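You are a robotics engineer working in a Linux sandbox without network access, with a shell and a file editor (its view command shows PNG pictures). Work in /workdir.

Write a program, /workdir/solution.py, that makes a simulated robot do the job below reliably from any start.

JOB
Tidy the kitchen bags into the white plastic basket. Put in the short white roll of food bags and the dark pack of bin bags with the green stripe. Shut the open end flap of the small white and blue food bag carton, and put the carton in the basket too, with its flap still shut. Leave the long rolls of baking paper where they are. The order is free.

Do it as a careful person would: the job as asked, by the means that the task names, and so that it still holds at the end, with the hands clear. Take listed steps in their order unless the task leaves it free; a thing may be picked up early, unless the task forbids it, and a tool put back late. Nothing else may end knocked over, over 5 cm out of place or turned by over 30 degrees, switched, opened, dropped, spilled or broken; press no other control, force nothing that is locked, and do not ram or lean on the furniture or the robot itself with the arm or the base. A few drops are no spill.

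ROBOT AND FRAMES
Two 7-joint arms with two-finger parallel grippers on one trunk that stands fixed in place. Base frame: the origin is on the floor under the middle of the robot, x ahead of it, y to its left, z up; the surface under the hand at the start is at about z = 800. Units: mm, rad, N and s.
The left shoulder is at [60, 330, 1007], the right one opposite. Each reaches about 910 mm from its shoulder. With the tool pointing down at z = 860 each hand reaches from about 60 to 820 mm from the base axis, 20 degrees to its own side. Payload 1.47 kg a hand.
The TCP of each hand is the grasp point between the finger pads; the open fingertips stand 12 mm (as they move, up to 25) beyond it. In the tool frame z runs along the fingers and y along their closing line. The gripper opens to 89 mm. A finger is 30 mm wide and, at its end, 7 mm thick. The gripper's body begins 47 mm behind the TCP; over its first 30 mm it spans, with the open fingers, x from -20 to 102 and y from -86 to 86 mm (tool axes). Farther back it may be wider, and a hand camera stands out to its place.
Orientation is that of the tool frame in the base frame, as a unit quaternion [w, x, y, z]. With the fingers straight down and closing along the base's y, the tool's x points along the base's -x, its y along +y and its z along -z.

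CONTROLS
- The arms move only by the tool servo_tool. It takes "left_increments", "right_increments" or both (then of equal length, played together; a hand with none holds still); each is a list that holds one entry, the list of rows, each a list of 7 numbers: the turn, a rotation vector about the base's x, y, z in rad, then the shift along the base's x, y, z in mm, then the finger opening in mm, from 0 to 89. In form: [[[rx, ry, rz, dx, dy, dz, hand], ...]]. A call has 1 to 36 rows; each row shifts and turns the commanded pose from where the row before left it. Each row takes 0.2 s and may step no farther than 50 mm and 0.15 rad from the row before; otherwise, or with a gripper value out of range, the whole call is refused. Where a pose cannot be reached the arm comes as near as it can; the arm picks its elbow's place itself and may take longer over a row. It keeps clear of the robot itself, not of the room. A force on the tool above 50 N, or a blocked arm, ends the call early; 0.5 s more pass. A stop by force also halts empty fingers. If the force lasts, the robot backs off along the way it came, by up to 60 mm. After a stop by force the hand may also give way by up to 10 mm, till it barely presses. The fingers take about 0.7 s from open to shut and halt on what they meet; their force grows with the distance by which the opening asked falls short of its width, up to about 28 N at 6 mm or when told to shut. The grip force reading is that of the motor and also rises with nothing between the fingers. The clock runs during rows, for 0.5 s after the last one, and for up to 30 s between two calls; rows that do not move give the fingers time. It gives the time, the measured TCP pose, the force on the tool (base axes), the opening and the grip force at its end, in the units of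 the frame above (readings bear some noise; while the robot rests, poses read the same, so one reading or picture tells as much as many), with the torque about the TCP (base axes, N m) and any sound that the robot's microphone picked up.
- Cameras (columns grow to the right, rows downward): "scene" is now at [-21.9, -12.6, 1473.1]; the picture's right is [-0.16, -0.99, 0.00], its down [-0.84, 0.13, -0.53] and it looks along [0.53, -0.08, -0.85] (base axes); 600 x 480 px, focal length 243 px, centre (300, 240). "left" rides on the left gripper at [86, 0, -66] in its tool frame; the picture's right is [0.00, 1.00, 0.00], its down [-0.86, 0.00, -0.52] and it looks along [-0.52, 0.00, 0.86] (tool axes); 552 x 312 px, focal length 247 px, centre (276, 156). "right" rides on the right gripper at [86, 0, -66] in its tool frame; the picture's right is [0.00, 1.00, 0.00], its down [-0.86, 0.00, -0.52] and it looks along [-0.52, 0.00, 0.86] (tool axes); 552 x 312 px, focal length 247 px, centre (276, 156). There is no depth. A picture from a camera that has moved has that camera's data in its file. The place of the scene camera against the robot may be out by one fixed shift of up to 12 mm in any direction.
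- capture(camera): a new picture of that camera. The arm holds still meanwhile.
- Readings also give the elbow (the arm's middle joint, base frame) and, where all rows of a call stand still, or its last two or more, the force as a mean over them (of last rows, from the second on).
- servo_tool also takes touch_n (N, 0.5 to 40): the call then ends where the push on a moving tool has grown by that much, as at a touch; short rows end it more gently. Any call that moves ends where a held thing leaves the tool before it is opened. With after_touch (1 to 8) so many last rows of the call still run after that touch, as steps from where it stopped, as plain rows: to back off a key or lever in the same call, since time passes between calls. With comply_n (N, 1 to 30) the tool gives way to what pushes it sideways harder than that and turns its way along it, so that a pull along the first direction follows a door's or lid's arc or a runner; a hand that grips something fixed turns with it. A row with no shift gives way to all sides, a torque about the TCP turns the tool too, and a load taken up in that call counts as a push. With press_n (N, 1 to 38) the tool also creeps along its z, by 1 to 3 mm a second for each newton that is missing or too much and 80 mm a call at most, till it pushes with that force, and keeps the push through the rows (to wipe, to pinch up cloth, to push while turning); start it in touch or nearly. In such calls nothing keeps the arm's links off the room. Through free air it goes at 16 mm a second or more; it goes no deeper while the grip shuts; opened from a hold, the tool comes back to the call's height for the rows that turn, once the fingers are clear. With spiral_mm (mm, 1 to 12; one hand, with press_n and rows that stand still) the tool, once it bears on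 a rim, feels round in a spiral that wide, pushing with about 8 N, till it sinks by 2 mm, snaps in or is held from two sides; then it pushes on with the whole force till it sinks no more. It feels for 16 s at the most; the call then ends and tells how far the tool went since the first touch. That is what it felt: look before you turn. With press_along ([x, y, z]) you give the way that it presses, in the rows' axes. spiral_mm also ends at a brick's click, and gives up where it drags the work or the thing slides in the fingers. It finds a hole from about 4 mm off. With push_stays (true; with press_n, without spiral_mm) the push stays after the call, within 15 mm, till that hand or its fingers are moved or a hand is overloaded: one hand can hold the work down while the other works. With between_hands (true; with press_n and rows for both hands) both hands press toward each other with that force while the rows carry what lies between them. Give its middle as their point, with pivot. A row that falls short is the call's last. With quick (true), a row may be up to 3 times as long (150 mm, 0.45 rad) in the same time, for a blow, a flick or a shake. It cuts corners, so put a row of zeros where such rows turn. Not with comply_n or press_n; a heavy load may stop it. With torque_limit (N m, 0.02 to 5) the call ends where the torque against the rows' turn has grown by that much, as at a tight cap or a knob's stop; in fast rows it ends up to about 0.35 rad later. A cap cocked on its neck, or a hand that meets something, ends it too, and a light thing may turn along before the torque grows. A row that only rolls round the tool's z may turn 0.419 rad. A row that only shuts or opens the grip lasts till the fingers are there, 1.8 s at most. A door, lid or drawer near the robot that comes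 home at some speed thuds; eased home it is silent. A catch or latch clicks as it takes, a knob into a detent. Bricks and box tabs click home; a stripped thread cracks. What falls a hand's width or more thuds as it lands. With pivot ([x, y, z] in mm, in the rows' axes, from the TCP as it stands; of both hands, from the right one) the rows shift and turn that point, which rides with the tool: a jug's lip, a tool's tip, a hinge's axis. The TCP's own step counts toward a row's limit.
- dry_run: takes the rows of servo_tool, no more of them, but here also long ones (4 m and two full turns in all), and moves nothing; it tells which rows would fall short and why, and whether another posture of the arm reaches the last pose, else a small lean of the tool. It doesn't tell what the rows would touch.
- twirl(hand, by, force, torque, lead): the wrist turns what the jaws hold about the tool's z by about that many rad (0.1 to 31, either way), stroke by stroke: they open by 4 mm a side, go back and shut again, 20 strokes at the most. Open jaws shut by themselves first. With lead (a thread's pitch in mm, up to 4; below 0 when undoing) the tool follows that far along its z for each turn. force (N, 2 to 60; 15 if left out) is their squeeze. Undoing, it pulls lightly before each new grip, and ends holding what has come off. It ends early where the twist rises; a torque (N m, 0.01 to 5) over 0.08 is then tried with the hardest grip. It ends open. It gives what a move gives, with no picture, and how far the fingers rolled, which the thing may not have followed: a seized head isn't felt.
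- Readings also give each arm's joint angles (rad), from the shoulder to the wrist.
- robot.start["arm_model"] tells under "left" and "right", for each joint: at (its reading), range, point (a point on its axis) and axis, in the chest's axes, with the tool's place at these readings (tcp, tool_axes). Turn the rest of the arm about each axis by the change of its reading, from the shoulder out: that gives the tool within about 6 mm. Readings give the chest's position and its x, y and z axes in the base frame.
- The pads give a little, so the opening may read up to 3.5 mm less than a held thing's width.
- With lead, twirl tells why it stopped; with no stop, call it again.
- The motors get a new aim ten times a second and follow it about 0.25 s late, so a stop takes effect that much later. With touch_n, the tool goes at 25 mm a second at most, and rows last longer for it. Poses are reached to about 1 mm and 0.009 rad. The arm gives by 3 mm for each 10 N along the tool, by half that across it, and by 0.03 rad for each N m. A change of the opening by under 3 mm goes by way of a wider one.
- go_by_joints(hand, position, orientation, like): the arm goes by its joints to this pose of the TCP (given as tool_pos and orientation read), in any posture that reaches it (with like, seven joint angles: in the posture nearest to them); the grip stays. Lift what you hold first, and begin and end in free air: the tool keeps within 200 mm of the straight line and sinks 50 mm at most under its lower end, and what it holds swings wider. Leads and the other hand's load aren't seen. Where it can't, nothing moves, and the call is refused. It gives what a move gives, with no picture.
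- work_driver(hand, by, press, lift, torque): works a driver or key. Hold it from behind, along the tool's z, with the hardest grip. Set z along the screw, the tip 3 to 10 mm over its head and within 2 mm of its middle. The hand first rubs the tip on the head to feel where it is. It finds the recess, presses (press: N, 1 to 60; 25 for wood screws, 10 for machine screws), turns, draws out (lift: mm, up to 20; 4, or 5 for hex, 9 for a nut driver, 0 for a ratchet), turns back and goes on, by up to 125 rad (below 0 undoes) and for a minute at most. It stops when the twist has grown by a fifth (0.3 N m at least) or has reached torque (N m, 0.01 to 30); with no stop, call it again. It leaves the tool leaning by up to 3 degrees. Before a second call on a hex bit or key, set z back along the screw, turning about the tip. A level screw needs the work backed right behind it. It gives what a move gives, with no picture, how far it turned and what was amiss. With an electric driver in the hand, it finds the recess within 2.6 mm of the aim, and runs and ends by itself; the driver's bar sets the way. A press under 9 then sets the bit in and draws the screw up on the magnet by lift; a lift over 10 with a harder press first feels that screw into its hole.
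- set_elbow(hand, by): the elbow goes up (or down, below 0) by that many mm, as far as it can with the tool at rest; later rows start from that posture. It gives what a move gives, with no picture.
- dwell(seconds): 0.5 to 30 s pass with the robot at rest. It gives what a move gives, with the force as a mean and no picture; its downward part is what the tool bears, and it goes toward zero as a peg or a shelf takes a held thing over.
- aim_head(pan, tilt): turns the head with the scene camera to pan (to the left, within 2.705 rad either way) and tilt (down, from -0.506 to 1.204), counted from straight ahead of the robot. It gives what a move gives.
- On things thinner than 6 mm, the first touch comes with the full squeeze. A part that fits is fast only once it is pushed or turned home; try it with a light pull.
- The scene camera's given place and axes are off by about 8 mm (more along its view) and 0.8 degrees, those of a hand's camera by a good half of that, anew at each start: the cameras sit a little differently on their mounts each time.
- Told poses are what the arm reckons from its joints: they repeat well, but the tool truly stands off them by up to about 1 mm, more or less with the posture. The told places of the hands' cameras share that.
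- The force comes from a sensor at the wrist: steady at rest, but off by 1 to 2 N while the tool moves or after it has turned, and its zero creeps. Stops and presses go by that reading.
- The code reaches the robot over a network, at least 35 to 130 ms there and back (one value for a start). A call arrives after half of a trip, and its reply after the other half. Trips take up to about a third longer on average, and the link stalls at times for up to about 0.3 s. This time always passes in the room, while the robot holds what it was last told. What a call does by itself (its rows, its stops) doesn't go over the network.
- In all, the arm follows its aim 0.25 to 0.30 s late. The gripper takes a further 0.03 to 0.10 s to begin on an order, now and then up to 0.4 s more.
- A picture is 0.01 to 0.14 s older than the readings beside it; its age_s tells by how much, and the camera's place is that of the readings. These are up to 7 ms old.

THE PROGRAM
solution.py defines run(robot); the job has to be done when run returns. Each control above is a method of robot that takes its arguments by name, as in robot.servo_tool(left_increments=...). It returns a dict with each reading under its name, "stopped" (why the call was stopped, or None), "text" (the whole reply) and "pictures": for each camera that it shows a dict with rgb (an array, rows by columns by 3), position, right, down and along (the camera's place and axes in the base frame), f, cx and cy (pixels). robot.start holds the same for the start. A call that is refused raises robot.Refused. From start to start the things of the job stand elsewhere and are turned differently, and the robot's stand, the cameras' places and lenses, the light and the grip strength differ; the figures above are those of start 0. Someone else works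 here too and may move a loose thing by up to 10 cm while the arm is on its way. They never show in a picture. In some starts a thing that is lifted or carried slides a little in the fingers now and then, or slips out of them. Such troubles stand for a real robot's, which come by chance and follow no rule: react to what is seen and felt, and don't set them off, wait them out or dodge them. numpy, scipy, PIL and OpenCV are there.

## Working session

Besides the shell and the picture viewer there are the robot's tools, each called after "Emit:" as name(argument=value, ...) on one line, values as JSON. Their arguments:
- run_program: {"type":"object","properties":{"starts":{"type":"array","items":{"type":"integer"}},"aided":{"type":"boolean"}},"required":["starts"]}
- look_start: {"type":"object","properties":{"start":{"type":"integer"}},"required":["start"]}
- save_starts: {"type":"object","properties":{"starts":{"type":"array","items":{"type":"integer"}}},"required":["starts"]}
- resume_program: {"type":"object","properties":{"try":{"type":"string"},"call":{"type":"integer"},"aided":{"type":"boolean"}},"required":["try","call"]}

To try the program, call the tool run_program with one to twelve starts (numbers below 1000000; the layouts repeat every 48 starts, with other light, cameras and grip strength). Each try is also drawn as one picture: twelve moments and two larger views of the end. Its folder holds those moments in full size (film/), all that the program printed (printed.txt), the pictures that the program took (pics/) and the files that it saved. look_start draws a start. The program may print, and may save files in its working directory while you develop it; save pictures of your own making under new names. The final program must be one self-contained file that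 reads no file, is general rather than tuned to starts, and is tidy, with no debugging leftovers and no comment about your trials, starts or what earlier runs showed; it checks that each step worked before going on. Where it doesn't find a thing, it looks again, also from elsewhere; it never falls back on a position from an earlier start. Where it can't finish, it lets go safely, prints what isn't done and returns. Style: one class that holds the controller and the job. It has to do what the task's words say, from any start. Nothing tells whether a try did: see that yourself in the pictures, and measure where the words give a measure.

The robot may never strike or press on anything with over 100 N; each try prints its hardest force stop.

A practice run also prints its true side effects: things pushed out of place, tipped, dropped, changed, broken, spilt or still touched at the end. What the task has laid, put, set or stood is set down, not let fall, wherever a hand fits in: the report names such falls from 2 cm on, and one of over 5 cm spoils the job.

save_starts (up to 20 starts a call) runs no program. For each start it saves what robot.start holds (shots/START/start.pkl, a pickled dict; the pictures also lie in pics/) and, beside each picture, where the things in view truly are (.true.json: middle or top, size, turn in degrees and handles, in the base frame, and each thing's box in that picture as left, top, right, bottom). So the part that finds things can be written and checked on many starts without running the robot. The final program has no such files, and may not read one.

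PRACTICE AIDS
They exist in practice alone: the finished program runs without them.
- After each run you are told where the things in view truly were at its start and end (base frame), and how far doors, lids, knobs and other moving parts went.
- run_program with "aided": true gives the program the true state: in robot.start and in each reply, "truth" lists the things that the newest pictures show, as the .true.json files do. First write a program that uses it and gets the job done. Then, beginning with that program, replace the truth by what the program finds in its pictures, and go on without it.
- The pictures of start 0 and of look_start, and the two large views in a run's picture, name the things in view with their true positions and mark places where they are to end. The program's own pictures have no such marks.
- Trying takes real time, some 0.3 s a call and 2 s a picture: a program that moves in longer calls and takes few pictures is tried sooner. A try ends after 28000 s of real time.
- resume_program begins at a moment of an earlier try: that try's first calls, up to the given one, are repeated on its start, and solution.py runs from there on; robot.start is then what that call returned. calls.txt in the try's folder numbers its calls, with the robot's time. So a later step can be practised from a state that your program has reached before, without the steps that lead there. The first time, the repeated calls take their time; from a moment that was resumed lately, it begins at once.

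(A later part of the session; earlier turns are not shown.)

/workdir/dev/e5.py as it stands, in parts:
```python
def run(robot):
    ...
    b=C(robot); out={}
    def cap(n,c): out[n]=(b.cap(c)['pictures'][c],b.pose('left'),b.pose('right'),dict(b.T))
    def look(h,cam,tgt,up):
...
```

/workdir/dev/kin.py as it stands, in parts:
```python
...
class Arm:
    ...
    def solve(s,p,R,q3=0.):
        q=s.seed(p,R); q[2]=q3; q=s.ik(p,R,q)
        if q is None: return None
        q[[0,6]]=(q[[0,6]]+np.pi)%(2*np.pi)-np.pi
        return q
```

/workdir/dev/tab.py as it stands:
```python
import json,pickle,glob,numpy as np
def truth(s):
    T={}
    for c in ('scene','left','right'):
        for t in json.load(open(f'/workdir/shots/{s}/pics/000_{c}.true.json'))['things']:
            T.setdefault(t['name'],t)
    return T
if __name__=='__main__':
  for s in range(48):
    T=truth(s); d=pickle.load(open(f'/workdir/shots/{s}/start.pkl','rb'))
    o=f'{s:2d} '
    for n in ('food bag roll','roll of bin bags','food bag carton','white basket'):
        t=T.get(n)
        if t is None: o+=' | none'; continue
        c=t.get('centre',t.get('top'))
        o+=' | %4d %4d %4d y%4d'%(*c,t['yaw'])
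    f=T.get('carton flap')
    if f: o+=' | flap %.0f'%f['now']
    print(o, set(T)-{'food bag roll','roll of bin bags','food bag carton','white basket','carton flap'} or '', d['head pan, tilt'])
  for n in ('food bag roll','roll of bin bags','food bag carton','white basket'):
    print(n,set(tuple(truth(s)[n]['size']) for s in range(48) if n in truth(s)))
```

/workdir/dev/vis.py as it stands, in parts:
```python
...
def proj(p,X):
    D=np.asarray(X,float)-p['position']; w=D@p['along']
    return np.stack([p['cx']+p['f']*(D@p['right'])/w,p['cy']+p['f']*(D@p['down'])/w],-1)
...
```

View /workdir/dev/v.png

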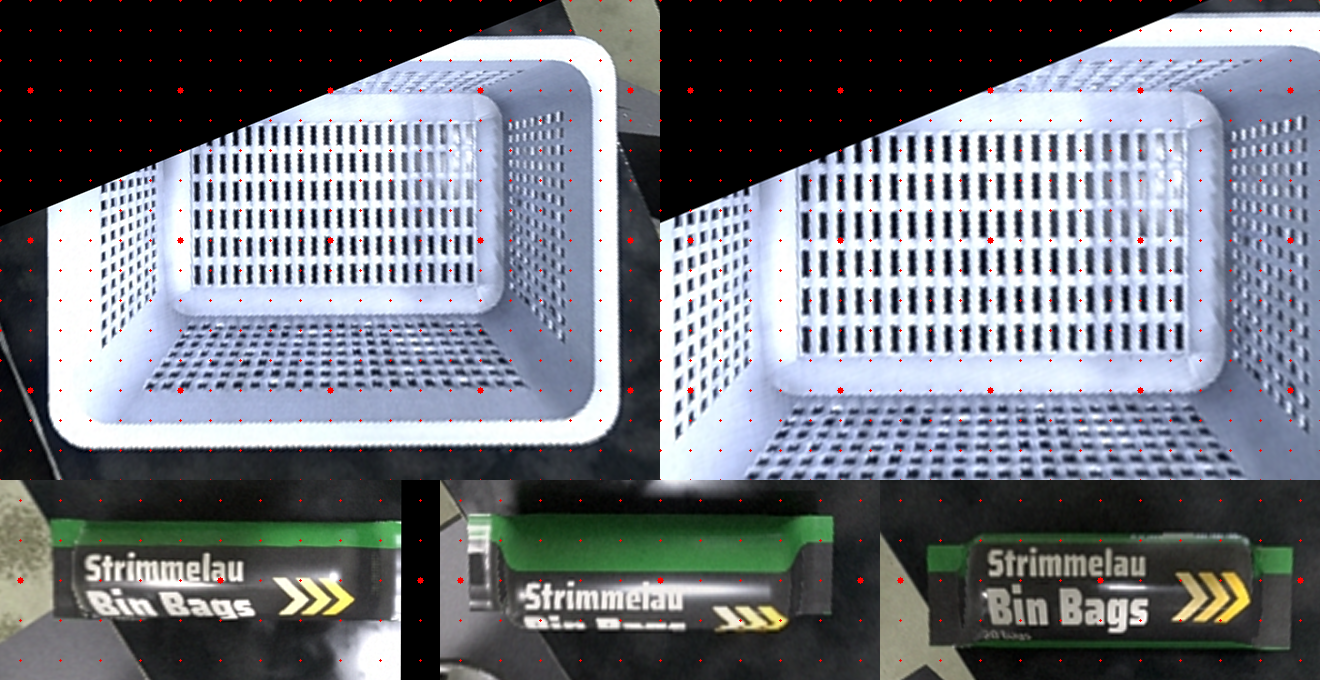

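```bash
mkdir -p /workdir/src; cd /workdir; cat > src/a_head.py <<'E'
"""Tidy the kitchen bags into the basket and shut the carton's flap on the way.

Things are found by fitting their known outlines to the pictures.  Grips, places in the basket and
arm postures are picked from candidates that are checked against a model of the hand and the arms.
Units are mm, rad and N; a pose is a 4 x 4 matrix in the base frame.
"""
from itertools import product
from types import SimpleNamespace as Record

import cv2
import numpy as np
from scipy.ndimage import map_coordinates
from scipy.spatial.transform import Rotation

X, Y, Z = np.eye(3)
HANDS = ("left", "right")
SIDE = {"left": 1, "right": -1}
OTHER = {"left": "right", "right": "left"}

COUNTER = 800.0
ROLL, PACK, CARTON, BASKET, PAPER = "food bag roll", "bin bag pack", "carton", "basket", "baking paper"
SIZE = {ROLL: (158, 40, 40), PACK: (188, 52, 52), CARTON: (184, 64, 53),
        BASKET: (385, 275, 115), PAPER: (360, 51, 51)}
ROUND = (ROLL, PACK, PAPER)
FLAP_OPEN = np.radians(99)
BASKET_FLOOR = COUNTER + 4
BASKET_RIM = COUNTER + SIZE[BASKET][2]
BASKET_INSIDE = np.array([[150.0, 98.0], [174.0, 119.0]])    # half sizes at the floor and at the rim


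def unit(v):
    return np.asarray(v, float) / np.linalg.norm(v)


def wrap(angle, period=2 * np.pi):
    return (angle + period / 2) % period - period / 2


def shift(x=0.0, y=0.0, z=0.0):
    pose = np.eye(4)
    pose[:3, 3] = x, y, z
    return pose


def turn(axis, angle):
    x, y, z = axis
    k = np.array([[0, -z, y], [z, 0, -x], [-y, x, 0]])
    pose = np.eye(4)
    pose[:3, :3] += np.sin(angle) * k + (1 - np.cos(angle)) * (k @ k)
    return pose


def frame(point, z_axis, x_hint):
    """The pose at a point with the given z axis and its x axis nearest to the hint."""
    z = unit(z_axis)
    x = unit(x_hint - z * (z @ x_hint))
    pose = shift(*point)
    pose[:3, :3] = np.column_stack([x, np.cross(z, x), z])
    return pose


def apply(pose, points):
    """Points carried by a pose, or by each of a stack of poses."""
    return points @ np.swapaxes(pose[..., :3, :3], -1, -2) + pose[..., None, :3, 3]


def gap(a, b):
    """The rotation vector and the shift that take pose a to pose b."""
    return Rotation.from_matrix(b[:3, :3] @ a[:3, :3].T).as_rotvec(), b[:3, 3] - a[:3, 3]


def heading(v):
    return np.arctan2(v[1], v[0])


def level(angle):
    return np.array([np.cos(angle), np.sin(angle), 0.0])


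def grid(*ranges):
    return np.array(list(product(*ranges)), float)


def corners(size):
    return grid((-0.5, 0.5), (-0.5, 0.5), (-0.5, 0.5)) * size

E
cat > src/c_see.py <<'E'
    # ---------------------------------------------------------------- pictures

    @staticmethod
    def project(view, points):
        rays = (points - view.position) @ view.axes
        return view.centre + view.f * rays[..., :2] / np.maximum(rays[..., 2:], 1.0)

    @staticmethod
    def sample(image, pixels):
        """Interpolated values of an image; 0 outside it."""
        return map_coordinates(image, [pixels[..., 1], pixels[..., 0]], order=1)

    def make_view(self, camera, picture):
        """A picture with its camera, the maps that tell things from the counter, and what is hidden."""
        view = Record(camera=camera, position=np.array(picture["position"], float), f=picture["f"],
                      centre=np.array([picture["cx"], picture["cy"]]) - 0.5,
                      axes=np.column_stack([picture[k] for k in ("right", "down", "along")]))
        rgb = cv2.GaussianBlur(np.asarray(picture["rgb"], np.float32), (0, 0), 0.6)
        view.clear = self.clear_pixels(view, rgb.shape[:2])
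        red, green, blue = cv2.split(rgb)
        values = blue[view.clear > 0] if view.clear.any() else blue
        dark = max(np.median(values[values <= np.percentile(values, 95) / 3 + values.min()]), 8.0)
        view.light = 1 - np.exp(-blue / (3.5 * dark))
        view.blue = (blue - red) / (blue + red + dark)
        greenness = (green - np.maximum(red, blue)) / (green + dark)
        yellowness = (np.minimum(red, 1.2 * green) - blue) / (red + 2 * dark) - np.abs(red - green) / (red + dark)
        view.colour = np.maximum(np.clip((greenness - 0.08) / 0.1, 0, 1), np.clip((yellowness - 0.2) / 0.1, 0, 1))
        return view

    def clear_pixels(self, view, shape):
        """1 where the picture shows the room, 0 where the robot or a held thing is in the way."""
        clear = np.ones(shape, np.uint8)
        solids = []
        for hand in HANDS:
            solids += [apply(self.tool(hand), part) for part in self.hand_parts(self.width(hand))]
            if self.held and self.held.hand == hand:
                solids.append(apply(self.tool(hand) @ self.held.offset, corners(self.held.thing.size + 6)))
            ball = np.vstack([np.eye(3), -np.eye(3), corners(1.15)]) * 75
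            chain = self.arm_chain(hand, self.joints(hand))
            solids += [np.vstack([a + ball, b + ball]) for a, b in zip(chain, chain[1:])]
        for solid in solids:
            pairs = (solid[:, None] + (solid[None] - solid[:, None]) * np.linspace(0, 0.5, 4)[:, None, None, None])
            points = pairs.reshape(-1, 3)
            points = points[(points - view.position) @ view.axes[:, 2] > 12]
            if len(points) > 2:
                cv2.fillConvexPoly(clear, cv2.convexHull(self.project(view, points).astype(np.int32)), 0)
        clear = cv2.erode(clear, np.ones((7, 7), np.uint8), borderValue=0)
        return clear.astype(np.float32)

    # ---------------------------------------------------------------- finding things in a picture

    @staticmethod
    def make_thing(name, x, y, yaw, on_side=False, hinge=None, base=COUNTER):
        """A thing lying flat, x along it; hinge points from a carton's axis to its open flap's fold at +x."""
        size = np.array(SIZE[name], float)[[0, 2, 1] if on_side else [0, 1, 2]]
        return Record(name=name, size=size, hinge=hinge, score=0.0,
                      pose=shift(x, y, base + size[2] / 2) @ turn(Z, yaw))

    @staticmethod
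    def flap_points(thing, along, across):
        """Points on a carton's open flap, by shares of its length and width, in the carton's frame."""
        hinge = thing.hinge
        fold = np.cross(hinge, X)
        length = np.abs(hinge) @ thing.size
        out = X * np.sin(FLAP_OPEN) - hinge * (np.cos(FLAP_OPEN) if hinge[2] >= 0 else 0)
        shares = grid(along, across)
        return (X * thing.size[0] + hinge * length) / 2 + shares[:, :1] * length * out + shares[:, 1:] * fold * thing.size

    def convex_parts(self, thing):
        """Corner points of the convex parts whose outline is seen, in the thing's frame."""
        half = thing.size / 2
        angles = np.arange(16) * np.pi / 8 + np.pi / 16
        ring = np.column_stack([np.cos(angles), np.sin(angles)])
        if thing.name == BASKET:
            rim = np.sign(ring) * (half[:2] - 30) + 30 * ring
            return [np.column_stack([rim, np.full(16, half[2] - 2)])]
        if thing.name in ROUND:
            return [np.vstack([np.column_stack([np.full(16, end), ring * half[1]]) for end in (-half[0], half[0])])]
        flap = [] if thing.hinge is None else [self.flap_points(thing, (0, 1), (-0.5, 0.5))]
        return [corners(thing.size)] + flap

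    def outline(self, view, thing):
        """Points along a thing's outline in a view: their places, pixels and outward normals."""
        solids = [apply(thing.pose, part) for part in self.convex_parts(thing)]
        shadows = [self.project(view, solid).astype(np.float32) for solid in solids]
        hulls = [cv2.convexHull(shadow, returnPoints=False)[:, 0] for shadow in shadows]
        spacing = cv2.arcLength(shadows[0][hulls[0]], True) / 90
        found = []
        for k, hull in enumerate(hulls):
            loop = np.append(hull, hull[0])
            sides = np.diff(shadows[k][loop], axis=0)
            run = np.append(0, np.cumsum(np.linalg.norm(sides, axis=1) + 1e-6))
            steps = np.arange(spacing / 2, run[-1], spacing)
            side = np.searchsorted(run, steps) - 1
            share = ((steps - run[side]) / np.diff(run)[side])[:, None]
            points = solids[k][loop[side]] * (1 - share) + solids[k][loop[side + 1]] * share
            normals = sides[side][:, ::-1] * [1, -1] / np.diff(run)[side, None]
            pixels = self.project(view, points)
            keep = np.ones(len(points), bool)
            if len(hulls) > 1:
                other = shadows[1 - k][hulls[1 - k]]
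                keep = np.array([cv2.pointPolygonTest(other, tuple(p), False) < 0 for p in pixels + normals], bool)
            found.append((points[keep], pixels[keep], normals[keep]))
        return [np.vstack(column) for column in zip(*found)]

    def edges(self, view, pixels, normals, reach):
        """The best light-to-dark step within reach of each outline pixel: offset, height, whether in sight."""
        offsets = np.arange(-np.ceil(reach) - 1.5, np.ceil(reach) + 1.6, 0.5)
        line = pixels[:, None] + normals[:, None] * offsets[:, None]
        light, clear = self.sample(view.light, line), self.sample(view.clear, line)
        steps = (light[:, :-6] - light[:, 6:]) * (np.minimum(clear[:, :-6], clear[:, 6:]) > 0.9)
        offsets = offsets[3:-3]
        best = np.argmax(steps * (1 - 0.4 * (offsets / offsets[-1]) ** 2), axis=1)
        return offsets[best], steps[np.arange(len(best)), best], clear[:, clear.shape[1] // 2] > 0.9

    def fit_outline(self, view, thing):
        """Slide and turn a light thing on the counter till its outline lies on the picture's edges; score it."""
        firm = 0.12 if thing.name == BASKET else 0.25
        scale = view.f / np.linalg.norm(thing.pose[:3, 3] - view.position)
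        for reach in (26, 18, 12, 8, 5, 3):
            reach = max(reach * scale, 2.0)
            points, pixels, normals = self.outline(view, thing)
            offsets, steps, _ = self.edges(view, pixels, normals, reach)
            motions = (X, Y, np.cross(Z, points - thing.pose[:3, 3]) / 100)
            slopes = np.column_stack([np.sum((self.project(view, points + m) - pixels) * normals, 1) for m in motions])
            move = np.zeros(3)
            for _ in range(4):
                weights = np.clip(steps / firm - 0.3, 0, 1) / (1 + (3 * (offsets - slopes @ move) / reach) ** 2)
                weighted = slopes.T * weights
                move = np.linalg.solve(weighted @ slopes + 0.05 * scale ** 2 * np.eye(3), weighted @ offsets)
            thing.pose = shift(move[0], move[1]) @ thing.pose @ turn(Z, move[2] / 100)
        points, pixels, normals = self.outline(view, thing)
        _, steps, seen = self.edges(view, pixels, normals, max(2.0 * scale, 1.0))
        agree = np.clip(steps / firm, 0, 1)
        local = apply(np.linalg.inv(thing.pose), points)[:, :2] / (thing.size[:2] / 2)
        borders = [seen & (sign * local[:, k] > 0.97 - 0.5 * k) for k, sign in product((0, 1), (-1, 1))]
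        worst = min((agree[border].mean() for border in borders if border.sum() > 3), default=0.0)
        thing.seen = seen.mean()
        thing.score = agree[seen].sum() / max(seen.sum(), 1) * (0.75 + 0.25 * worst)
        return thing

    def proposals(self, view, name, region, count):
        """Rough places (x, y, yaw) in a region where a patch of the thing's size stands out."""
        length, width, height = SIZE[name]
        plane = BASKET_RIM if name == BASKET else COUNTER + height / 2
        cell = 3.0
        low, high = region[0] - length, region[1] + length
        xs, ys = np.meshgrid(np.arange(low[0], high[0], cell), np.arange(low[1], high[1], cell), indexing="ij")
        pixels = self.project(view, np.stack([xs, ys, np.full_like(xs, plane)], -1)).astype(np.float32)
        light, colour, clear = (cv2.remap(m, pixels, None, cv2.INTER_LINEAR) for m in (view.light, view.colour, view.clear))
        if name == PACK:
            colour *= clear
            mark = cv2.blur(np.maximum(colour, self.lettering(light, 7)), (5, 5))
            likely = (cv2.blur(colour, (37, 37)) > 0.004) & (mark > 0.1)
        else:
            mark = light
            likely = cv2.blur(light, (9, 9)) > 0.5
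        mark = np.where(clear > 0.9, mark, np.nan)
        likely &= (xs >= region[0, 0]) & (xs <= region[1, 0]) & (ys >= region[0, 1]) & (ys <= region[1, 1])
        stride = 4 if name == BASKET else 3
        centres = np.stack([xs, ys], -1)[::stride, ::stride][likely[::stride, ::stride]]
        slant = (centres - view.position[:2]) / (view.position[2] - plane)
        spread = np.linspace(-0.75, 0.75, 6)
        border = np.vstack([grid(spread, (-1, 1)), grid((-1, 1), spread * (1 if name == BASKET else 0.5))])
        outward = np.where(np.abs(border) == 1, border, 0)
        places, scores = [], []
        for yaw in np.arange(0, np.pi, np.pi / (45 if length > 300 else 24)):
            axes = turn(Z, yaw)[:2, :2]
            lean = np.abs(slant @ axes)
            half = np.array([length + 30 * (name == CARTON), width]) / 2 + lean * height / 2 * (name != BASKET)
            if name in ROUND:
                half[:, 1] = width / 2 * np.hypot(1, lean[:, 1])
            band = outward * [{CARTON: 30, PACK: 25}.get(name, 11), 13 if name == PACK else 11]
            cells = [((centres[:, None] + (border * half[:, None] + s * band) @ axes.T - low) / cell).astype(int)
                     for s in (-1, 1)]
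            inner, outer = (mark[c[..., 0].clip(0, len(xs) - 1), c[..., 1].clip(0, xs.shape[1] - 1)] for c in cells)
            scores.append(np.nan_to_num(np.clip((inner - outer) / 0.35, -0.5, 1), nan=0.25).mean(1))
            places.append(np.column_stack([centres, np.full(len(centres), yaw)]))
        places, scores = np.vstack(places), np.concatenate(scores)
        picked = []
        while len(picked) < count and len(scores) and scores.max() > 0.33:
            picked.append(places[np.argmax(scores)])
            scores[np.linalg.norm(places[:, :2] - picked[-1][:2], axis=1) < 70] = 0
        return picked

    @staticmethod
    def lettering(light, size):
        """1 on light strokes that are thinner than size cells."""
        strokes = cv2.morphologyEx(light, cv2.MORPH_TOPHAT, np.ones((size, size), np.uint8))
        return np.clip((strokes - 0.18) / 0.15, 0, 1)

    def top_view(self, view, image, pose, half_length, half_width):
        """An image resampled at 2 mm over the x-y plane of a pose, and the cells' x and y."""
        along, across = np.meshgrid(np.arange(-half_length, half_length + 1, 2.0),
                                    np.arange(-half_width, half_width + 1, 2.0))
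        points = apply(pose, np.stack([along, across, np.zeros_like(along)], -1).reshape(-1, 3))
        return self.sample(image, self.project(view, points)).reshape(along.shape), along, across

    def fit_pack(self, view, x, y, yaw):
        """The dark pack has no sure outline on the dark counter: lay its shape round its print instead."""
        pack = self.make_thing(PACK, x, y, yaw)
        for margin in (20, 14, 10):
            (light, along, across), (colour, _, _), (clear, _, _) = (
                self.top_view(view, image, pack.pose, 150, 90) for image in (view.light, view.colour, view.clear))
            eye = apply(np.linalg.inv(pack.pose), view.position[None])[0]
            half_width = pack.size[1] / 2 * np.hypot(1, eye[1] / eye[2])
            near = (np.abs(across) < half_width + margin) & (np.abs(along) < pack.size[0] / 2 + 1.5 * margin)
            letters = self.lettering(light, 9) * (np.abs(along) < 70 + margin)
            mass = np.maximum(colour, 0.7 * letters) * clear
            cells, weights = np.column_stack([along[near], across[near]]), mass[near]
            best = (-1.0,)
            for angle in np.radians(np.arange(-10, 11, 1.0)):
                u, v = (cells @ turn(Z, angle)[:2, :2]).T
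                profile = np.histogram(v, np.arange(-90, 91, 2.0), weights=weights)[0]
                best = max(best, (np.sum(cv2.GaussianBlur(profile, (0, 0), 1.0) ** 2), angle))
            u, v = (cells @ turn(Z, best[1])[:2, :2]).T
            middles = [self.middle(values, weights, half) for values, half in ((u, 92), (v, half_width))]
            pack.pose = pack.pose @ turn(Z, best[1]) @ shift(*middles)
        inside = (np.abs(across) < half_width + 3) & (np.abs(along) < 85)
        around = ~near & (np.abs(across) < half_width + 30) & (np.abs(along) < 125)
        covered = np.mean((mass * inside).sum(0)[np.abs(along[0]) < 70] > 2)
        tinted = min((colour * clear)[inside].mean() / 0.05, 1.0)
        plain = np.clip(1.6 - 2 * np.percentile(light[inside] * (1 - colour[inside]), 30), 0, 1)
        pack.seen = clear[inside].mean()
        pack.score = covered * tinted * plain * np.clip(1 - 3 * mass[around].mean() - 3 * colour[around].mean(), 0, 1)
        return pack

    @staticmethod
    def middle(values, weights, half):
        """The middle of the window of a given half size that holds most of the weight."""
        centres = np.arange(-30, 30.1, 1.0)
        inside = np.clip((half + 3 - np.abs(values - centres[:, None])) / 6, 0, 1) @ weights
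        return centres[inside >= 0.985 * inside.max()].mean()

    def fit_carton(self, view, x, y, yaw, any_side):
        """Fit the carton with its flap open at either end or shut, and keep the likeliest."""
        kinds = [(False, Z), (False, None)]
        if any_side:
            kinds += [(False, -Z), (True, Y), (True, -Y), (True, None)]
        fits = []
        for (on_side, hinge), flip in product(kinds, (0, np.pi)):
            carton = self.make_thing(CARTON, x, y, yaw + flip, on_side, hinge)
            carton.pose = carton.pose @ shift(-20)
            self.fit_outline(view, carton)
            top = grid(np.linspace(-0.47, 0.47, 30), np.linspace(-0.4, 0.4, 9), (0.5,)) * carton.size
            pixels = self.project(view, apply(carton.pose, top))
            blue, light = self.sample(view.blue, pixels), self.sample(view.light, pixels)
            white = np.median(blue)
            printed = np.clip((np.percentile(blue, 93) - white) / 0.04, 0, 1)
            carton.score *= (0.6 + 0.4 * printed) * np.clip(np.percentile(light, 15) / 0.5, 0, 1)
            carton.score -= 0.3 * max(np.mean(blue[top[:, 0] < -60] > white + 0.06) - 0.4, 0)
            carton.score -= 0.3 * max(np.mean(blue[top[:, 0] > 60] > white + 0.06) - 0.4, 0)
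            if hinge is Z:
                flap = apply(carton.pose, self.flap_points(carton, (0.2, 0.4, 0.6, 0.8), (-0.3, 0, 0.3)))
                carton.score -= 0.2 * np.mean(self.sample(view.blue, self.project(view, flap)) < white + 0.03)
            carton.score -= 0.03 * (on_side or (hinge is not None and hinge[2] < 0))
            fits.append(carton)
        return max(fits, key=lambda carton: carton.score)

    def fit(self, view, name, x, y, yaw, close=False):
        if name == PACK:
            return self.fit_pack(view, x, y, yaw)
        if name == CARTON:
            return self.fit_carton(view, x, y, yaw, close)
        thing = self.fit_outline(view, self.make_thing(name, x, y, yaw))
        if name != BASKET:
            (light, _, _), (blue, _, _), (clear, _, _) = (
                self.top_view(view, image, thing.pose, thing.size[0] / 2 - 22, 10)
                for image in (view.light, view.blue, view.clear))
            shown = clear >= clear.max()
            plain = np.clip(1.6 - np.ptp(np.percentile(blue[shown], (5, 95))) / 0.08, 0.3, 1)
            thing.score *= plain * np.clip(np.percentile(light[shown], 10) / 0.6, 0, 1)
        return thing

    def detect(self, view, name, near=None, radius=140):
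        """All fits of a thing in a view, best first: over the whole work area, or round a point."""
        if near is None:
            region = np.array([[-150.0, -950.0], [1000.0, 950.0]])
        else:
            region = near[:2] + np.array([[-radius], [radius]])
        close = near is not None and view.camera != "scene"
        fits = [self.fit(view, name, *place, close) for place in self.proposals(view, name, region, 4 if near is None else 2)]
        return sorted(fits, key=lambda thing: -thing.score * min(thing.seen + 0.35, 1))

E
cat > src/b_kin.py <<'E'

class Tidier:
    """The controller and the job."""

    def __init__(self, robot):
        self.robot = robot
        self.state = dict(robot.start)
        self.models = {hand: self.read_arm_model(hand) for hand in HANDS}
        self.opening = {hand: 89.0 for hand in HANDS}
        self.held = None
        self.things = {}

    # ---------------------------------------------------------------- the robot's shape

    def read_arm_model(self, hand):
        model = self.robot.start["arm_model"][hand]
        chest = shift(*self.state["chest position"])
        chest[:3, :3] = np.array(self.state["chest axes"]).T
        tool = shift(*model["tcp"])
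        tool[:3, :3] = Rotation.from_matrix(np.array(model["tool_axes"]).T).as_matrix()
        return Record(at=np.array(model["at"]), limits=np.array(model["range"]), tool=chest @ tool,
                      points=apply(chest, np.array(model["point"])),
                      axes=np.array([chest[:3, :3] @ unit(axis) for axis in model["axis"]]))

    def tool(self, hand):
        w, x, y, z = self.state[hand + "_orientation"]
        pose = shift(*self.state[hand + "_tool_pos"])
        pose[:3, :3] = Rotation.from_quat([x, y, z, w]).as_matrix()
        return pose

    def joints(self, hand):
        return np.array(self.state[hand + "_joint angles"], float)

    def width(self, hand):
        return self.state[hand + "_grip_width"]

    def shoulder(self, hand):
        return self.models[hand].points[0]

    def forward(self, hand, joints):
        """The tool's pose at these joint angles, with a point on each joint's axis and the axes."""
        model = self.models[hand]
        pose, points, axes = np.eye(4), [], []
        for point, axis, angle in zip(model.points, model.axes, joints - model.at):
            points.append(pose[:3, :3] @ point + pose[:3, 3])
            axes.append(pose[:3, :3] @ axis)
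            step = turn(axis, angle)
            step[:3, 3] = point - step[:3, :3] @ point
            pose = pose @ step
        return pose @ model.tool, np.array(points), np.array(axes)

    def arm_chain(self, hand, joints):
        """The line through the arm, from the foot of its column to the flange."""
        tool, points, _ = self.forward(hand, joints)
        back = [tool[:3, 3] - tool[:3, 2] * length for length in (247, 190)]
        return np.vstack([points[0] - Z * 230, points[0], points[3], points[4], *back])

    @staticmethod
    def finger_tip(opening):
        """How far the fingertips stand beyond the TCP."""
        return np.interp(opening, (0, 40, 50, 72, 89), (26, 26, 25, 20, 13))

    def hand_parts(self, opening):
        """Corner points of the hand's convex parts in the tool frame: fingers, links, body, camera."""
        tip, pad = self.finger_tip(opening), opening / 2
        knuckle = [np.interp(opening, (0, 50, 72, 89), values) for values in ((51, 74, 82, 87), (-37, -50, -59, -67))]
        parts = []
        for side in (-1, 1):
            finger = [(pad, tip), (pad + 7, tip), (pad + 13, tip - 9), (pad + 14, tip - 42), (pad, tip - 42)]
            link = [(pad + 14, tip - 42), (pad, tip - 42), knuckle, (50, -85)]
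            for half, profile in ((15, finger), (11, link)):
                parts.append(np.array([(x, side * y, z) for x in (-half, half) for y, z in profile], float))
        parts.append(np.vstack([grid((-23, 23), (-52, 52), (-47,)), grid((-37, 37), (-45, 45), (-160,))]))
        parts.append(grid((-56, -30), (-18, 18), (-120, -80)))
        return parts

E
cat > dev/t1.py <<'E'
import sys,pickle,time,json,types
sys.path.insert(0,'/workdir/dev')
from tab import truth
exec(''.join(open(f'/workdir/src/{n}.py').read() for n in ('a_head','b_kin','c_see')))
TN={ROLL:'food bag roll',PACK:'roll of bin bags',CARTON:'food bag carton',BASKET:'white basket'}
def draw(t,view,pic,th,im,col):
    for part in t.convex_parts(th):
        h=cv2.convexHull((t.project(view,apply(th.pose,part))*16).astype(np.int32)); cv2.polylines(im,[h],True,col,1,cv2.LINE_AA,4)
    u=t.project(view,th.pose[:3,3]); cv2.putText(im,'%.2f'%th.score,(int(u[0]),int(u[1])),0,.4,col,1)
def err(th,tr):
    c=np.array(tr.get('centre',tr.get('top'))[:2]); d=th.pose[:2,3]-c
    per=2*np.pi if th.name==CARTON else np.pi
    return np.linalg.norm(d),np.degrees(wrap(heading(th.pose[:,0])-np.radians(tr['yaw']),per))
if __name__=='__main__':
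    names=[n for n in TN if n[:3] in sys.argv[1].split(',')]
    ss=eval(sys.argv[2]); 
    for name in names:
      good=[];bad=[];miss=[];t0=time.time()
      for s in ss:
        d=pickle.load(open(f'/workdir/shots/{s}/start.pkl','rb')); T=truth(s)
        t=Tidier(types.SimpleNamespace(start=d)); best=None
        if TN[name] not in T: continue
        for cam,pic in d['pictures'].items():
            v=t.make_view(cam,pic)
            for th in t.detect(v,name):
                e=err(th,T[TN[name]]); r=(s,cam,round(th.score,2),round(th.seen,2),round(e[0]),round(e[1]))
                ok=e[0]<45 and abs(wrap(e[1],180))<15
                (good if ok else bad).append(r)
                k=th.score*min(th.seen+.35,1)
                if best is None or k>best[0]: best=(k,ok,r)
        if not best or not best[1] or best[0]<.7: miss.append((s,best and best[1],best and best[2]))
      print(name,'time/pic %.2f'%((time.time()-t0)/len(ss)/3))
      f=lambda L:' '.join('%d%s:%.2f/%.2f/%d/%d'%(r[0],r[1][0],*r[2:]) for r in L)
      print(' top bad',f(sorted(bad,key=lambda r:-r[2]*min(r[3]+.35,1))[:12]))
      print(' low good',f(sorted([g for g in good if g[3]>.8],key=lambda r:r[2])[:12]))
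      for c in 'sl','lr':
        G=np.array([g[2:] for g in good if (g[1]=='scene')==(c=='sl') and g[2]>.6 and g[3]>.7]); 
        if len(G): print(' ',c,len(G),'score med %.2f err med %.0f max %.0f yaw p90 %.0f max %.0f'%(np.median(G[:,0]),np.median(G[:,2]),G[:,2].max(),np.percentile(abs(G[:,3]),90),abs(G[:,3]).max()))
      print(' weak/miss',[(m[0],m[1],m[2] and f([m[2]])) for m in miss])
E
(python3 dev/t1.py foo,car 'range(48)' > /tmp/a.txt 2>&1 &) ; python3 dev/t1.py bin,bas 'range(48)'; sleep 20; cat /tmp/a.txt
```

```text
bin bag pack time/pic 0.16
 top bad 25s:0.90/0.97/789/72 31s:0.90/0.79/851/22 31r:0.86/0.98/45/-2 1s:0.83/1.00/914/21 42s:0.83/1.00/910/14 10s:0.81/0.89/802/88 44s:0.81/1.00/773/-52 46s:0.80/0.97/967/-57 25r:0.80/0.64/57/-3 5s:0.78/1.00/31/-20 10s:0.78/0.81/784/87 42r:0.78/0.91/69/-4
 low good 42l:0.53/1.00/16/-4 14s:0.58/1.00/20/-7 3s:0.62/0.89/27/2 36l:0.63/1.00/18/-12 43l:0.64/0.87/3/-8 17s:0.65/1.00/22/-3 25s:0.67/1.00/25/-5 30r:0.68/0.99/10/-11 34r:0.69/0.82/12/0 28l:0.71/1.00/22/0 21l:0.72/1.00/24/-5 34l:0.72/1.00/41/8
  sl 105 score med 0.98 err med 12 max 34 yaw p90 2 max 5
  lr 143 score med 0.96 err med 11 max 44 yaw p90 3 max 13
 weak/miss [(10, np.False_, '10s:0.81/0.89/802/88')]
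basket time/pic 0.29
 top bad 39s:0.83/0.68/53/-90 47s:0.96/0.43/893/23 1s:0.88/0.49/713/-87 41l:0.76/0.59/1095/0 12s:0.70/0.72/48/0 7r:0.86/0.46/79/-89 38s:0.73/0.59/609/-14 1s:0.81/0.49/770/0 9r:0.68/0.89/80/-90 16s:0.76/0.54/522/-4 24s:0.67/0.74/68/0 45s:0.93/0.37/96/89
 low good 21r:0.35/0.89/16/0 30r:0.37/0.90/16/0 46r:0.39/0.86/39/0 6r:0.44/0.82/18/3 9r:0.48/0.87/5/1 38r:0.49/0.83/5/0 3r:0.51/0.86/6/0 42s:0.54/0.88/28/2 23r:0.63/0.83/5/0 22s:0.65/0.87/5/2 26r:0.65/0.86/16/0 39r:0.65/0.84/6/0
  sl 19 score med 0.80 err med 14 max 45 yaw p90 2 max 3
  lr 19 score med 0.94 err med 6 max 27 yaw p90 1 max 5
 weak/miss [(1, np.False_, '1s:0.88/0.49/713/-87'), (3, np.True_, '3s:0.70/0.70/15/7'), (6, np.True_, '6s:0.72/0.61/28/10'), (9, np.False_, '9r:0.68/0.89/80/-90'), (20, np.False_, '20l:1.00/0.23/92/89'), (23, np.True_, '23r:0.63/0.83/5/0'), (24, np.False_, '24s:0.67/0.74/68/0'), (25, np.True_, '25l:1.00/0.34/39/-2'), (32, np.True_, '32r:0.65/0.67/24/0'), (33, np.False_, '33s:0.59/0.80/81/88'), (39, np.False_, '39s:0.83/0.68/53/-90'), (41, np.False_, '41l:0.76/0.59/1095/0'), (44, np.True_, '44s:0.70/0.62/38/0'), (45, np.False_, '45s:0.93/0.37/96/89'), (46, np.False_, '46r:0.61/0.61/60/-90')]
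```

```bash
cd /workdir; sleep 15; cat /tmp/a.txt; cat > dev/t2.py <<'E'
import sys
from t1 import *
name=[n for n in TN if n[:3]==sys.argv[1]][0]; ims=[]
for a in sys.argv[2:]:
    s=int(a[:-1]); cam={'s':'scene','l':'left','r':'right'}[a[-1]]
    d=pickle.load(open(f'/workdir/shots/{s}/start.pkl','rb')); t=Tidier(types.SimpleNamespace(start=d)); pic=d['pictures'][cam]
    v=t.make_view(cam,pic); im=pic['rgb'][:,:,::-1].copy(); im[v.clear==0]=im[v.clear==0]//2+np.array([0,0,60],np.uint8)
    for th in t.detect(v,name): draw(t,v,pic,th,im,(0,255,255))
    cv2.putText(im,a,(3,14),0,.5,(0,255,0),1)
    ims.append(cv2.copyMakeBorder(im,0,480-im.shape[0],0,600-im.shape[1],0)[:400,:560])
while len(ims)%3: ims.append(ims[0]*0)
cv2.imwrite('/workdir/dev/v.png',np.vstack([np.hstack(ims[i:i+3]) for i in range(0,len(ims),3)]))
E
cd dev; python3 t2.py bas 21r 30r 9r 39s 47s 42s
```

```text
food bag roll time/pic 0.33
 top bad 40s:1.00/0.53/609/25 28l:0.79/0.64/379/-32 10s:0.78/1.00/459/69 35l:0.76/1.00/538/20 45l:0.75/0.84/580/3 18l:0.92/0.46/299/57 30l:0.74/1.00/374/-16 3s:0.72/1.00/406/14 36s:0.72/0.70/243/32 2l:0.71/1.00/450/-54 37s:0.71/0.81/205/-12 1s:0.71/0.64/380/-12
 low good 3r:0.79/1.00/12/-1 25r:0.81/1.00/2/0 5l:0.85/1.00/6/2 4r:0.87/1.00/4/1 34l:0.87/1.00/13/0 32l:0.91/0.91/2/0 27r:0.92/0.88/3/-1 37r:0.93/0.96/8/1 42r:0.93/1.00/6/-1 7r:0.94/1.00/1/0 38r:0.94/1.00/16/0 5r:0.96/0.93/3/1
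  sl 47 score med 1.00 err med 12 max 35 yaw p90 1 max 1
  lr 91 score med 1.00 err med 6 max 17 yaw p90 1 max 2
 weak/miss []
carton time/pic 0.38
 top bad 27s:1.00/1.00/68/178 15s:0.95/1.00/60/-2 22l:0.69/0.76/295/1 27l:0.60/1.00/79/-178 35r:0.59/1.00/404/-173 35r:0.56/0.88/478/15 45l:0.54/1.00/73/0 21s:0.53/0.62/412/65 46r:0.51/0.93/426/62 34s:0.50/0.79/261/-133 31l:0.49/1.00/62/-5 33s:0.64/0.39/332/-25
 low good 9l:0.35/1.00/37/-1 42r:0.43/0.82/10/0 45l:0.62/1.00/8/0 5l:0.64/1.00/13/-179 34l:0.67/1.00/32/-2 11s:0.69/0.93/3/179 23l:0.75/0.90/21/-1 38l:0.76/1.00/12/178 40l:0.76/0.98/13/-180 1l:0.77/1.00/16/1 17l:0.78/1.00/5/-1 41s:0.78/1.00/35/1
  sl 32 score med 0.97 err med 16 max 44 yaw p90 180 max 180
  lr 53 score med 0.91 err med 7 max 32 yaw p90 2 max 180
 weak/miss [(27, np.False_, '27s:1.00/1.00/68/178'), (34, np.True_, '34l:0.67/1.00/32/-2')]
```

View /workdir/dev/v.png

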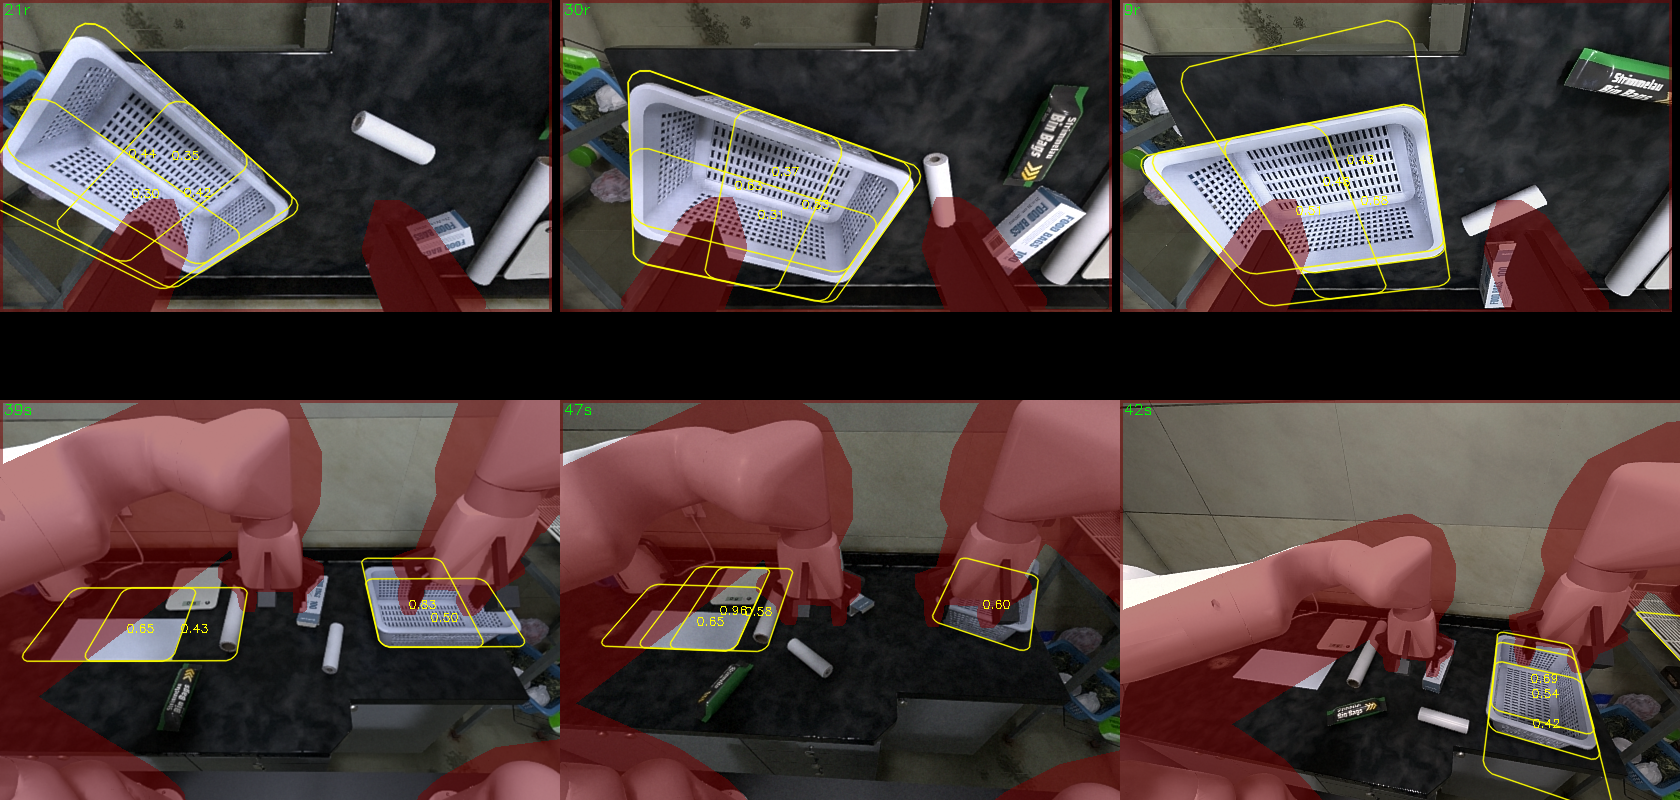

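```bash
cd /workdir/dev; cat > t3.py <<'E'
from t1 import *
from scipy.optimize import minimize
# free fit of the rim: x,y,yaw,sx,sy at nominal height
for s in (0,2,3,9,12,15,19,21,22,23,26,27,28,30,37,42,43,46):
    d=pickle.load(open(f'/workdir/shots/{s}/start.pkl','rb')); T=truth(s)['white basket']; t=Tidier(types.SimpleNamespace(start=d))
    pic=d['pictures']['right']; v=t.make_view('right',pic)
    p=np.array([T['top'][0],T['top'][1],np.radians(T['yaw'])*100,385,275.])
    def mk(p):
        th=t.make_thing(BASKET,p[0],p[1],p[2]/100); th.size[:2]=p[3:]; return th
    for reach in (14,10,6,4,3,2):
        th=mk(p); P,U,N=t.outline(v,th); off,st,seen=t.edges(v,U,N,reach)
        L=apply(np.linalg.inv(th.pose),P); c=th.pose[:3,3]
        M=(X,Y,np.cross(Z,P-c)/100,L[:,:1]/385*th.pose[:3,0],L[:,1:2]/275*th.pose[:3,1])
        S=np.column_stack([np.sum((t.project(v,P+m)-U)*N,1) for m in M]); mv=np.zeros(5)
        for _ in range(5):
            w=np.clip(st/.15-.3,0,1)/(1+(3*(off-S@mv)/reach)**2); mv=np.linalg.solve((S.T*w)@S+.01*np.eye(5),(S.T*w)@off)
        p+=mv
    print(s,'f',pic['f'],'camz',pic['position'][2],'d',(p[:2]-T['top'][:2]).round(1),'size',p[3:].round(1),'res %.2f'%np.median(abs(off[seen])))
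E
python3 t3.py
```

```text
0 f 247.4 camz 1240.1 d [-5.3  0.8] size [412.6 278.9] res 0.00
2 f 247.4 camz 1209.5 d [ 8.3 -2.8] size [401.2 281.7] res 0.00
3 f 247.4 camz 1173.1 d [4.2 0. ] size [401.5 284.4] res 0.00
9 f 247.4 camz 1201.3 d [ 8.1 -3.2] size [404.2 293.7] res 0.00
12 f 247.4 camz 1161.7 d [1.5 3.3] size [394.8 275.3] res 0.00
15 f 247.4 camz 1183.6 d [-2.5  5.6] size [384.2 270.8] res 0.00
19 f 247.4 camz 1220.1 d [-6.2  6.6] size [382.2 278.9] res 0.50
21 f 247.4 camz 1241.0 d [ 2.7 -2.2] size [401.2 310.6] res 0.00
22 f 247.4 camz 1250.1 d [-1.6  4.1] size [381.9 275.1] res 0.00
23 f 247.4 camz 1184.7 d [5.7 0.6] size [405.1 279.1] res 0.50
26 f 247.4 camz 1205.1 d [-1.7  6. ] size [393.8 294.7] res 0.50
27 f 247.4 camz 1236.1 d [ 1.3 -1.3] size [395.3 280.3] res 0.00
28 f 247.4 camz 1226.8 d [-4.5 -0.4] size [393.9 282.8] res 0.00
30 f 247.4 camz 1209.8 d [ 3.  -1.9] size [402.2 308.7] res 0.00
37 f 247.4 camz 1200.2 d [-2.1  3.8] size [392.5 288.1] res 0.50
42 f 247.4 camz 1260.5 d [-7.5 -1.1] size [384.9 273.8] res 0.00
43 f 247.4 camz 1264.4 d [-6.5  2.4] size [390.  280.7] res 0.00
46 f 247.4 camz 1162.6 d [ 8.2 -5.1] size [393.3 293.5] res 0.00
```

```bash
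cd /workdir; python3 - <<'E'
import re
p='src/c_see.py'; s=open(p).read()
s=s.replace('''            rim = np.sign(ring) * (half[:2] - 30) + 30 * ring
            return [np.column_stack([rim, np.full(16, half[2] - 2)])]
''','''            rim, neck, foot = (np.column_stack([np.sign(ring) * (half[:2] - 30 - inset) + 30 * ring, np.full(16, z)])
                               for inset, z in ((0, half[2] - 2), (14, half[2] - 2), (35, -half[2])))
            return [rim, np.vstack([neck, foot])]
''')
s=s.replace('''        solids = [apply(thing.pose, part) for part in self.convex_parts(thing)]
''','''        solids = [apply(thing.pose, part * [thing.zoom, thing.zoom, 1]) for part in self.convex_parts(thing)]
''')
s=s.replace('''            if len(hulls) > 1:
''','''            if len(hulls) > 1 and (k or thing.name != BASKET):
''')
s=s.replace('hinge=hinge, score=0.0,','hinge=hinge, zoom=1.0, score=0.0,')
s=s.replace('''        """Slide and turn a light thing on the counter till its outline lies on the picture's edges; score it."""
''','''        """Slide and turn a light thing on the counter till its outline lies on the picture's edges; score it.

        The zoom takes up the few percent by which the camera's place and lens are not known.
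        """
''')
s=s.replace('''            motions = (X, Y, np.cross(Z, points - thing.pose[:3, 3]) / 100)
''','''            arms = (points - thing.pose[:3, 3]) * [0.01, 0.01, 0]
            motions = (X, Y, np.cross(Z, arms), arms)
''')
s=s.replace('''            move = np.zeros(3)
''','''            move, damping = np.zeros(4), scale ** 2 * np.array([0.05, 0.05, 0.05, 2 + 6 * reach])
            pull = damping * [0, 0, 0, 100 * (1 - thing.zoom)]
''')
s=s.replace("weighted @ slopes + 0.05 * scale ** 2 * np.eye(3), weighted @ offsets)","weighted @ slopes + np.diag(damping), weighted @ offsets + pull)")
s=s.replace('''@ turn(Z, move[2] / 100)
''','''@ turn(Z, move[2] / 100)
            thing.zoom = np.clip(thing.zoom + move[3] / 100, 0.94, 1.06)
''')
s=s.replace('''        if name != BASKET:
            (light, _, _), (blue''','''        if name == BASKET:
            (light, _, _), (clear, _, _) = (self.top_view(view, image, thing.pose @ shift(z=55), 180, 125)
                                            for image in (view.light, view.clear))
            shown = clear >= clear.max()
            thing.score *= np.clip((np.mean(cv2.blur(light, (7, 7))[shown] > 0.5) - 0.6) / 0.3, 0, 1)
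        else:
            (light, _, _), (blue''')
s=s.replace('''        if name == CARTON:
            return self.fit_carton(view, x, y, yaw, close)
''','''        if name == CARTON:
            return self.fit_carton(view, x, y, yaw, close)
''')
open(p,'w').write(s)
E
cd dev; (python3 t1.py foo,car 'range(48)' > /tmp/a.txt 2>&1 &) ; python3 t1.py bas 'range(48)'; python3 t2.py bin 25s 31r 42l 10s 42r 5s; sleep 75; cat /tmp/a.txt
```

```text
basket time/pic 0.36
 top bad 7r:0.87/0.58/79/-89 37l:0.86/0.53/76/90 27s:0.71/0.75/52/0 19r:0.82/0.51/95/1 42s:0.68/0.77/47/0 37r:0.76/0.53/107/3 16r:0.69/0.59/52/-1 12r:0.62/0.73/60/1 39s:0.62/0.77/52/-90 45s:0.80/0.42/98/89 35s:0.66/0.58/76/86 22s:0.61/0.77/90/-87
 low good 46r:0.37/0.90/36/0 38r:0.57/0.87/6/0 9r:0.60/0.89/2/0 9s:0.66/0.82/16/7 5s:0.71/0.81/30/7 15s:0.73/0.81/43/-1 19s:0.84/0.94/12/0 6r:0.95/0.88/2/-1 12r:0.95/0.86/5/0 15s:0.95/0.82/5/-1 0r:0.96/0.83/6/0 13r:0.96/0.92/5/0
  sl 25 score med 0.98 err med 18 max 43 yaw p90 1 max 7
  lr 29 score med 0.98 err med 5 max 13 yaw p90 1 max 1
 weak/miss [(9, np.True_, '9s:0.66/0.82/16/7'), (20, np.False_, '20s:0.40/0.69/74/-1'), (24, np.False_, '24s:0.50/0.83/66/0'), (25, np.False_, '25l:0.73/0.44/55/-3'), (33, np.False_, '33r:0.63/0.48/80/0'), (41, np.False_, '41l:0.51/0.68/1098/0'), (45, np.False_, '45s:0.80/0.42/98/89'), (46, np.False_, '46r:0.46/0.69/60/90')]
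food bag roll time/pic 0.34
 top bad 40s:1.00/0.53/609/25 28l:0.79/0.64/379/-32 10s:0.78/1.00/458/69 35l:0.76/1.00/538/20 45l:0.75/0.84/580/3 18l:0.92/0.46/299/57 2l:0.74/1.00/450/-55 30l:0.74/1.00/374/-16 3s:0.72/1.00/407/14 19s:0.71/0.90/377/-12 37s:0.71/0.82/205/-12 1s:0.70/0.66/380/-12
 low good 3r:0.80/1.00/12/-1 25r:0.84/1.00/3/0 4r:0.86/1.00/4/1 32l:0.90/0.90/2/0 5l:0.92/1.00/5/1 27r:0.92/0.88/3/-1 42r:0.92/1.00/6/-1 37r:0.93/0.94/8/1 7r:0.94/1.00/1/0 5r:0.96/0.93/2/1 11r:0.97/1.00/9/0 43r:0.97/1.00/8/0
  sl 47 score med 1.00 err med 13 max 36 yaw p90 1 max 1
  lr 91 score med 1.00 err med 6 max 18 yaw p90 1 max 1
 weak/miss []
carton time/pic 0.43
 top bad 27s:1.00/1.00/71/179 15s:0.96/1.00/63/179 22l:0.68/0.76/295/0 27l:0.61/1.00/79/-178 35r:0.58/1.00/404/-173 35r:0.56/0.88/479/16 25r:0.54/0.67/74/-174 31l:0.54/1.00/62/-5 45l:0.54/1.00/73/0 34s:0.53/0.80/261/-133 21s:0.53/0.62/412/65 46r:0.51/0.93/427/62
 low good 9l:0.39/1.00/39/-1 42r:0.42/0.82/10/0 5l:0.64/1.00/13/1 45l:0.65/1.00/7/0 34l:0.71/1.00/31/-1 11s:0.75/0.94/4/0 23l:0.75/0.90/21/-1 38l:0.75/1.00/12/-2 6l:0.77/1.00/16/0 7s:0.78/0.83/21/-1 40l:0.79/0.98/13/0 41s:0.81/1.00/33/1
  sl 31 score med 0.98 err med 14 max 44 yaw p90 6 max 180
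  lr 52 score med 0.92 err med 8 max 31 yaw p90 1 max 180
 weak/miss [(27, np.False_, '27s:1.00/1.00/71/179')]
```

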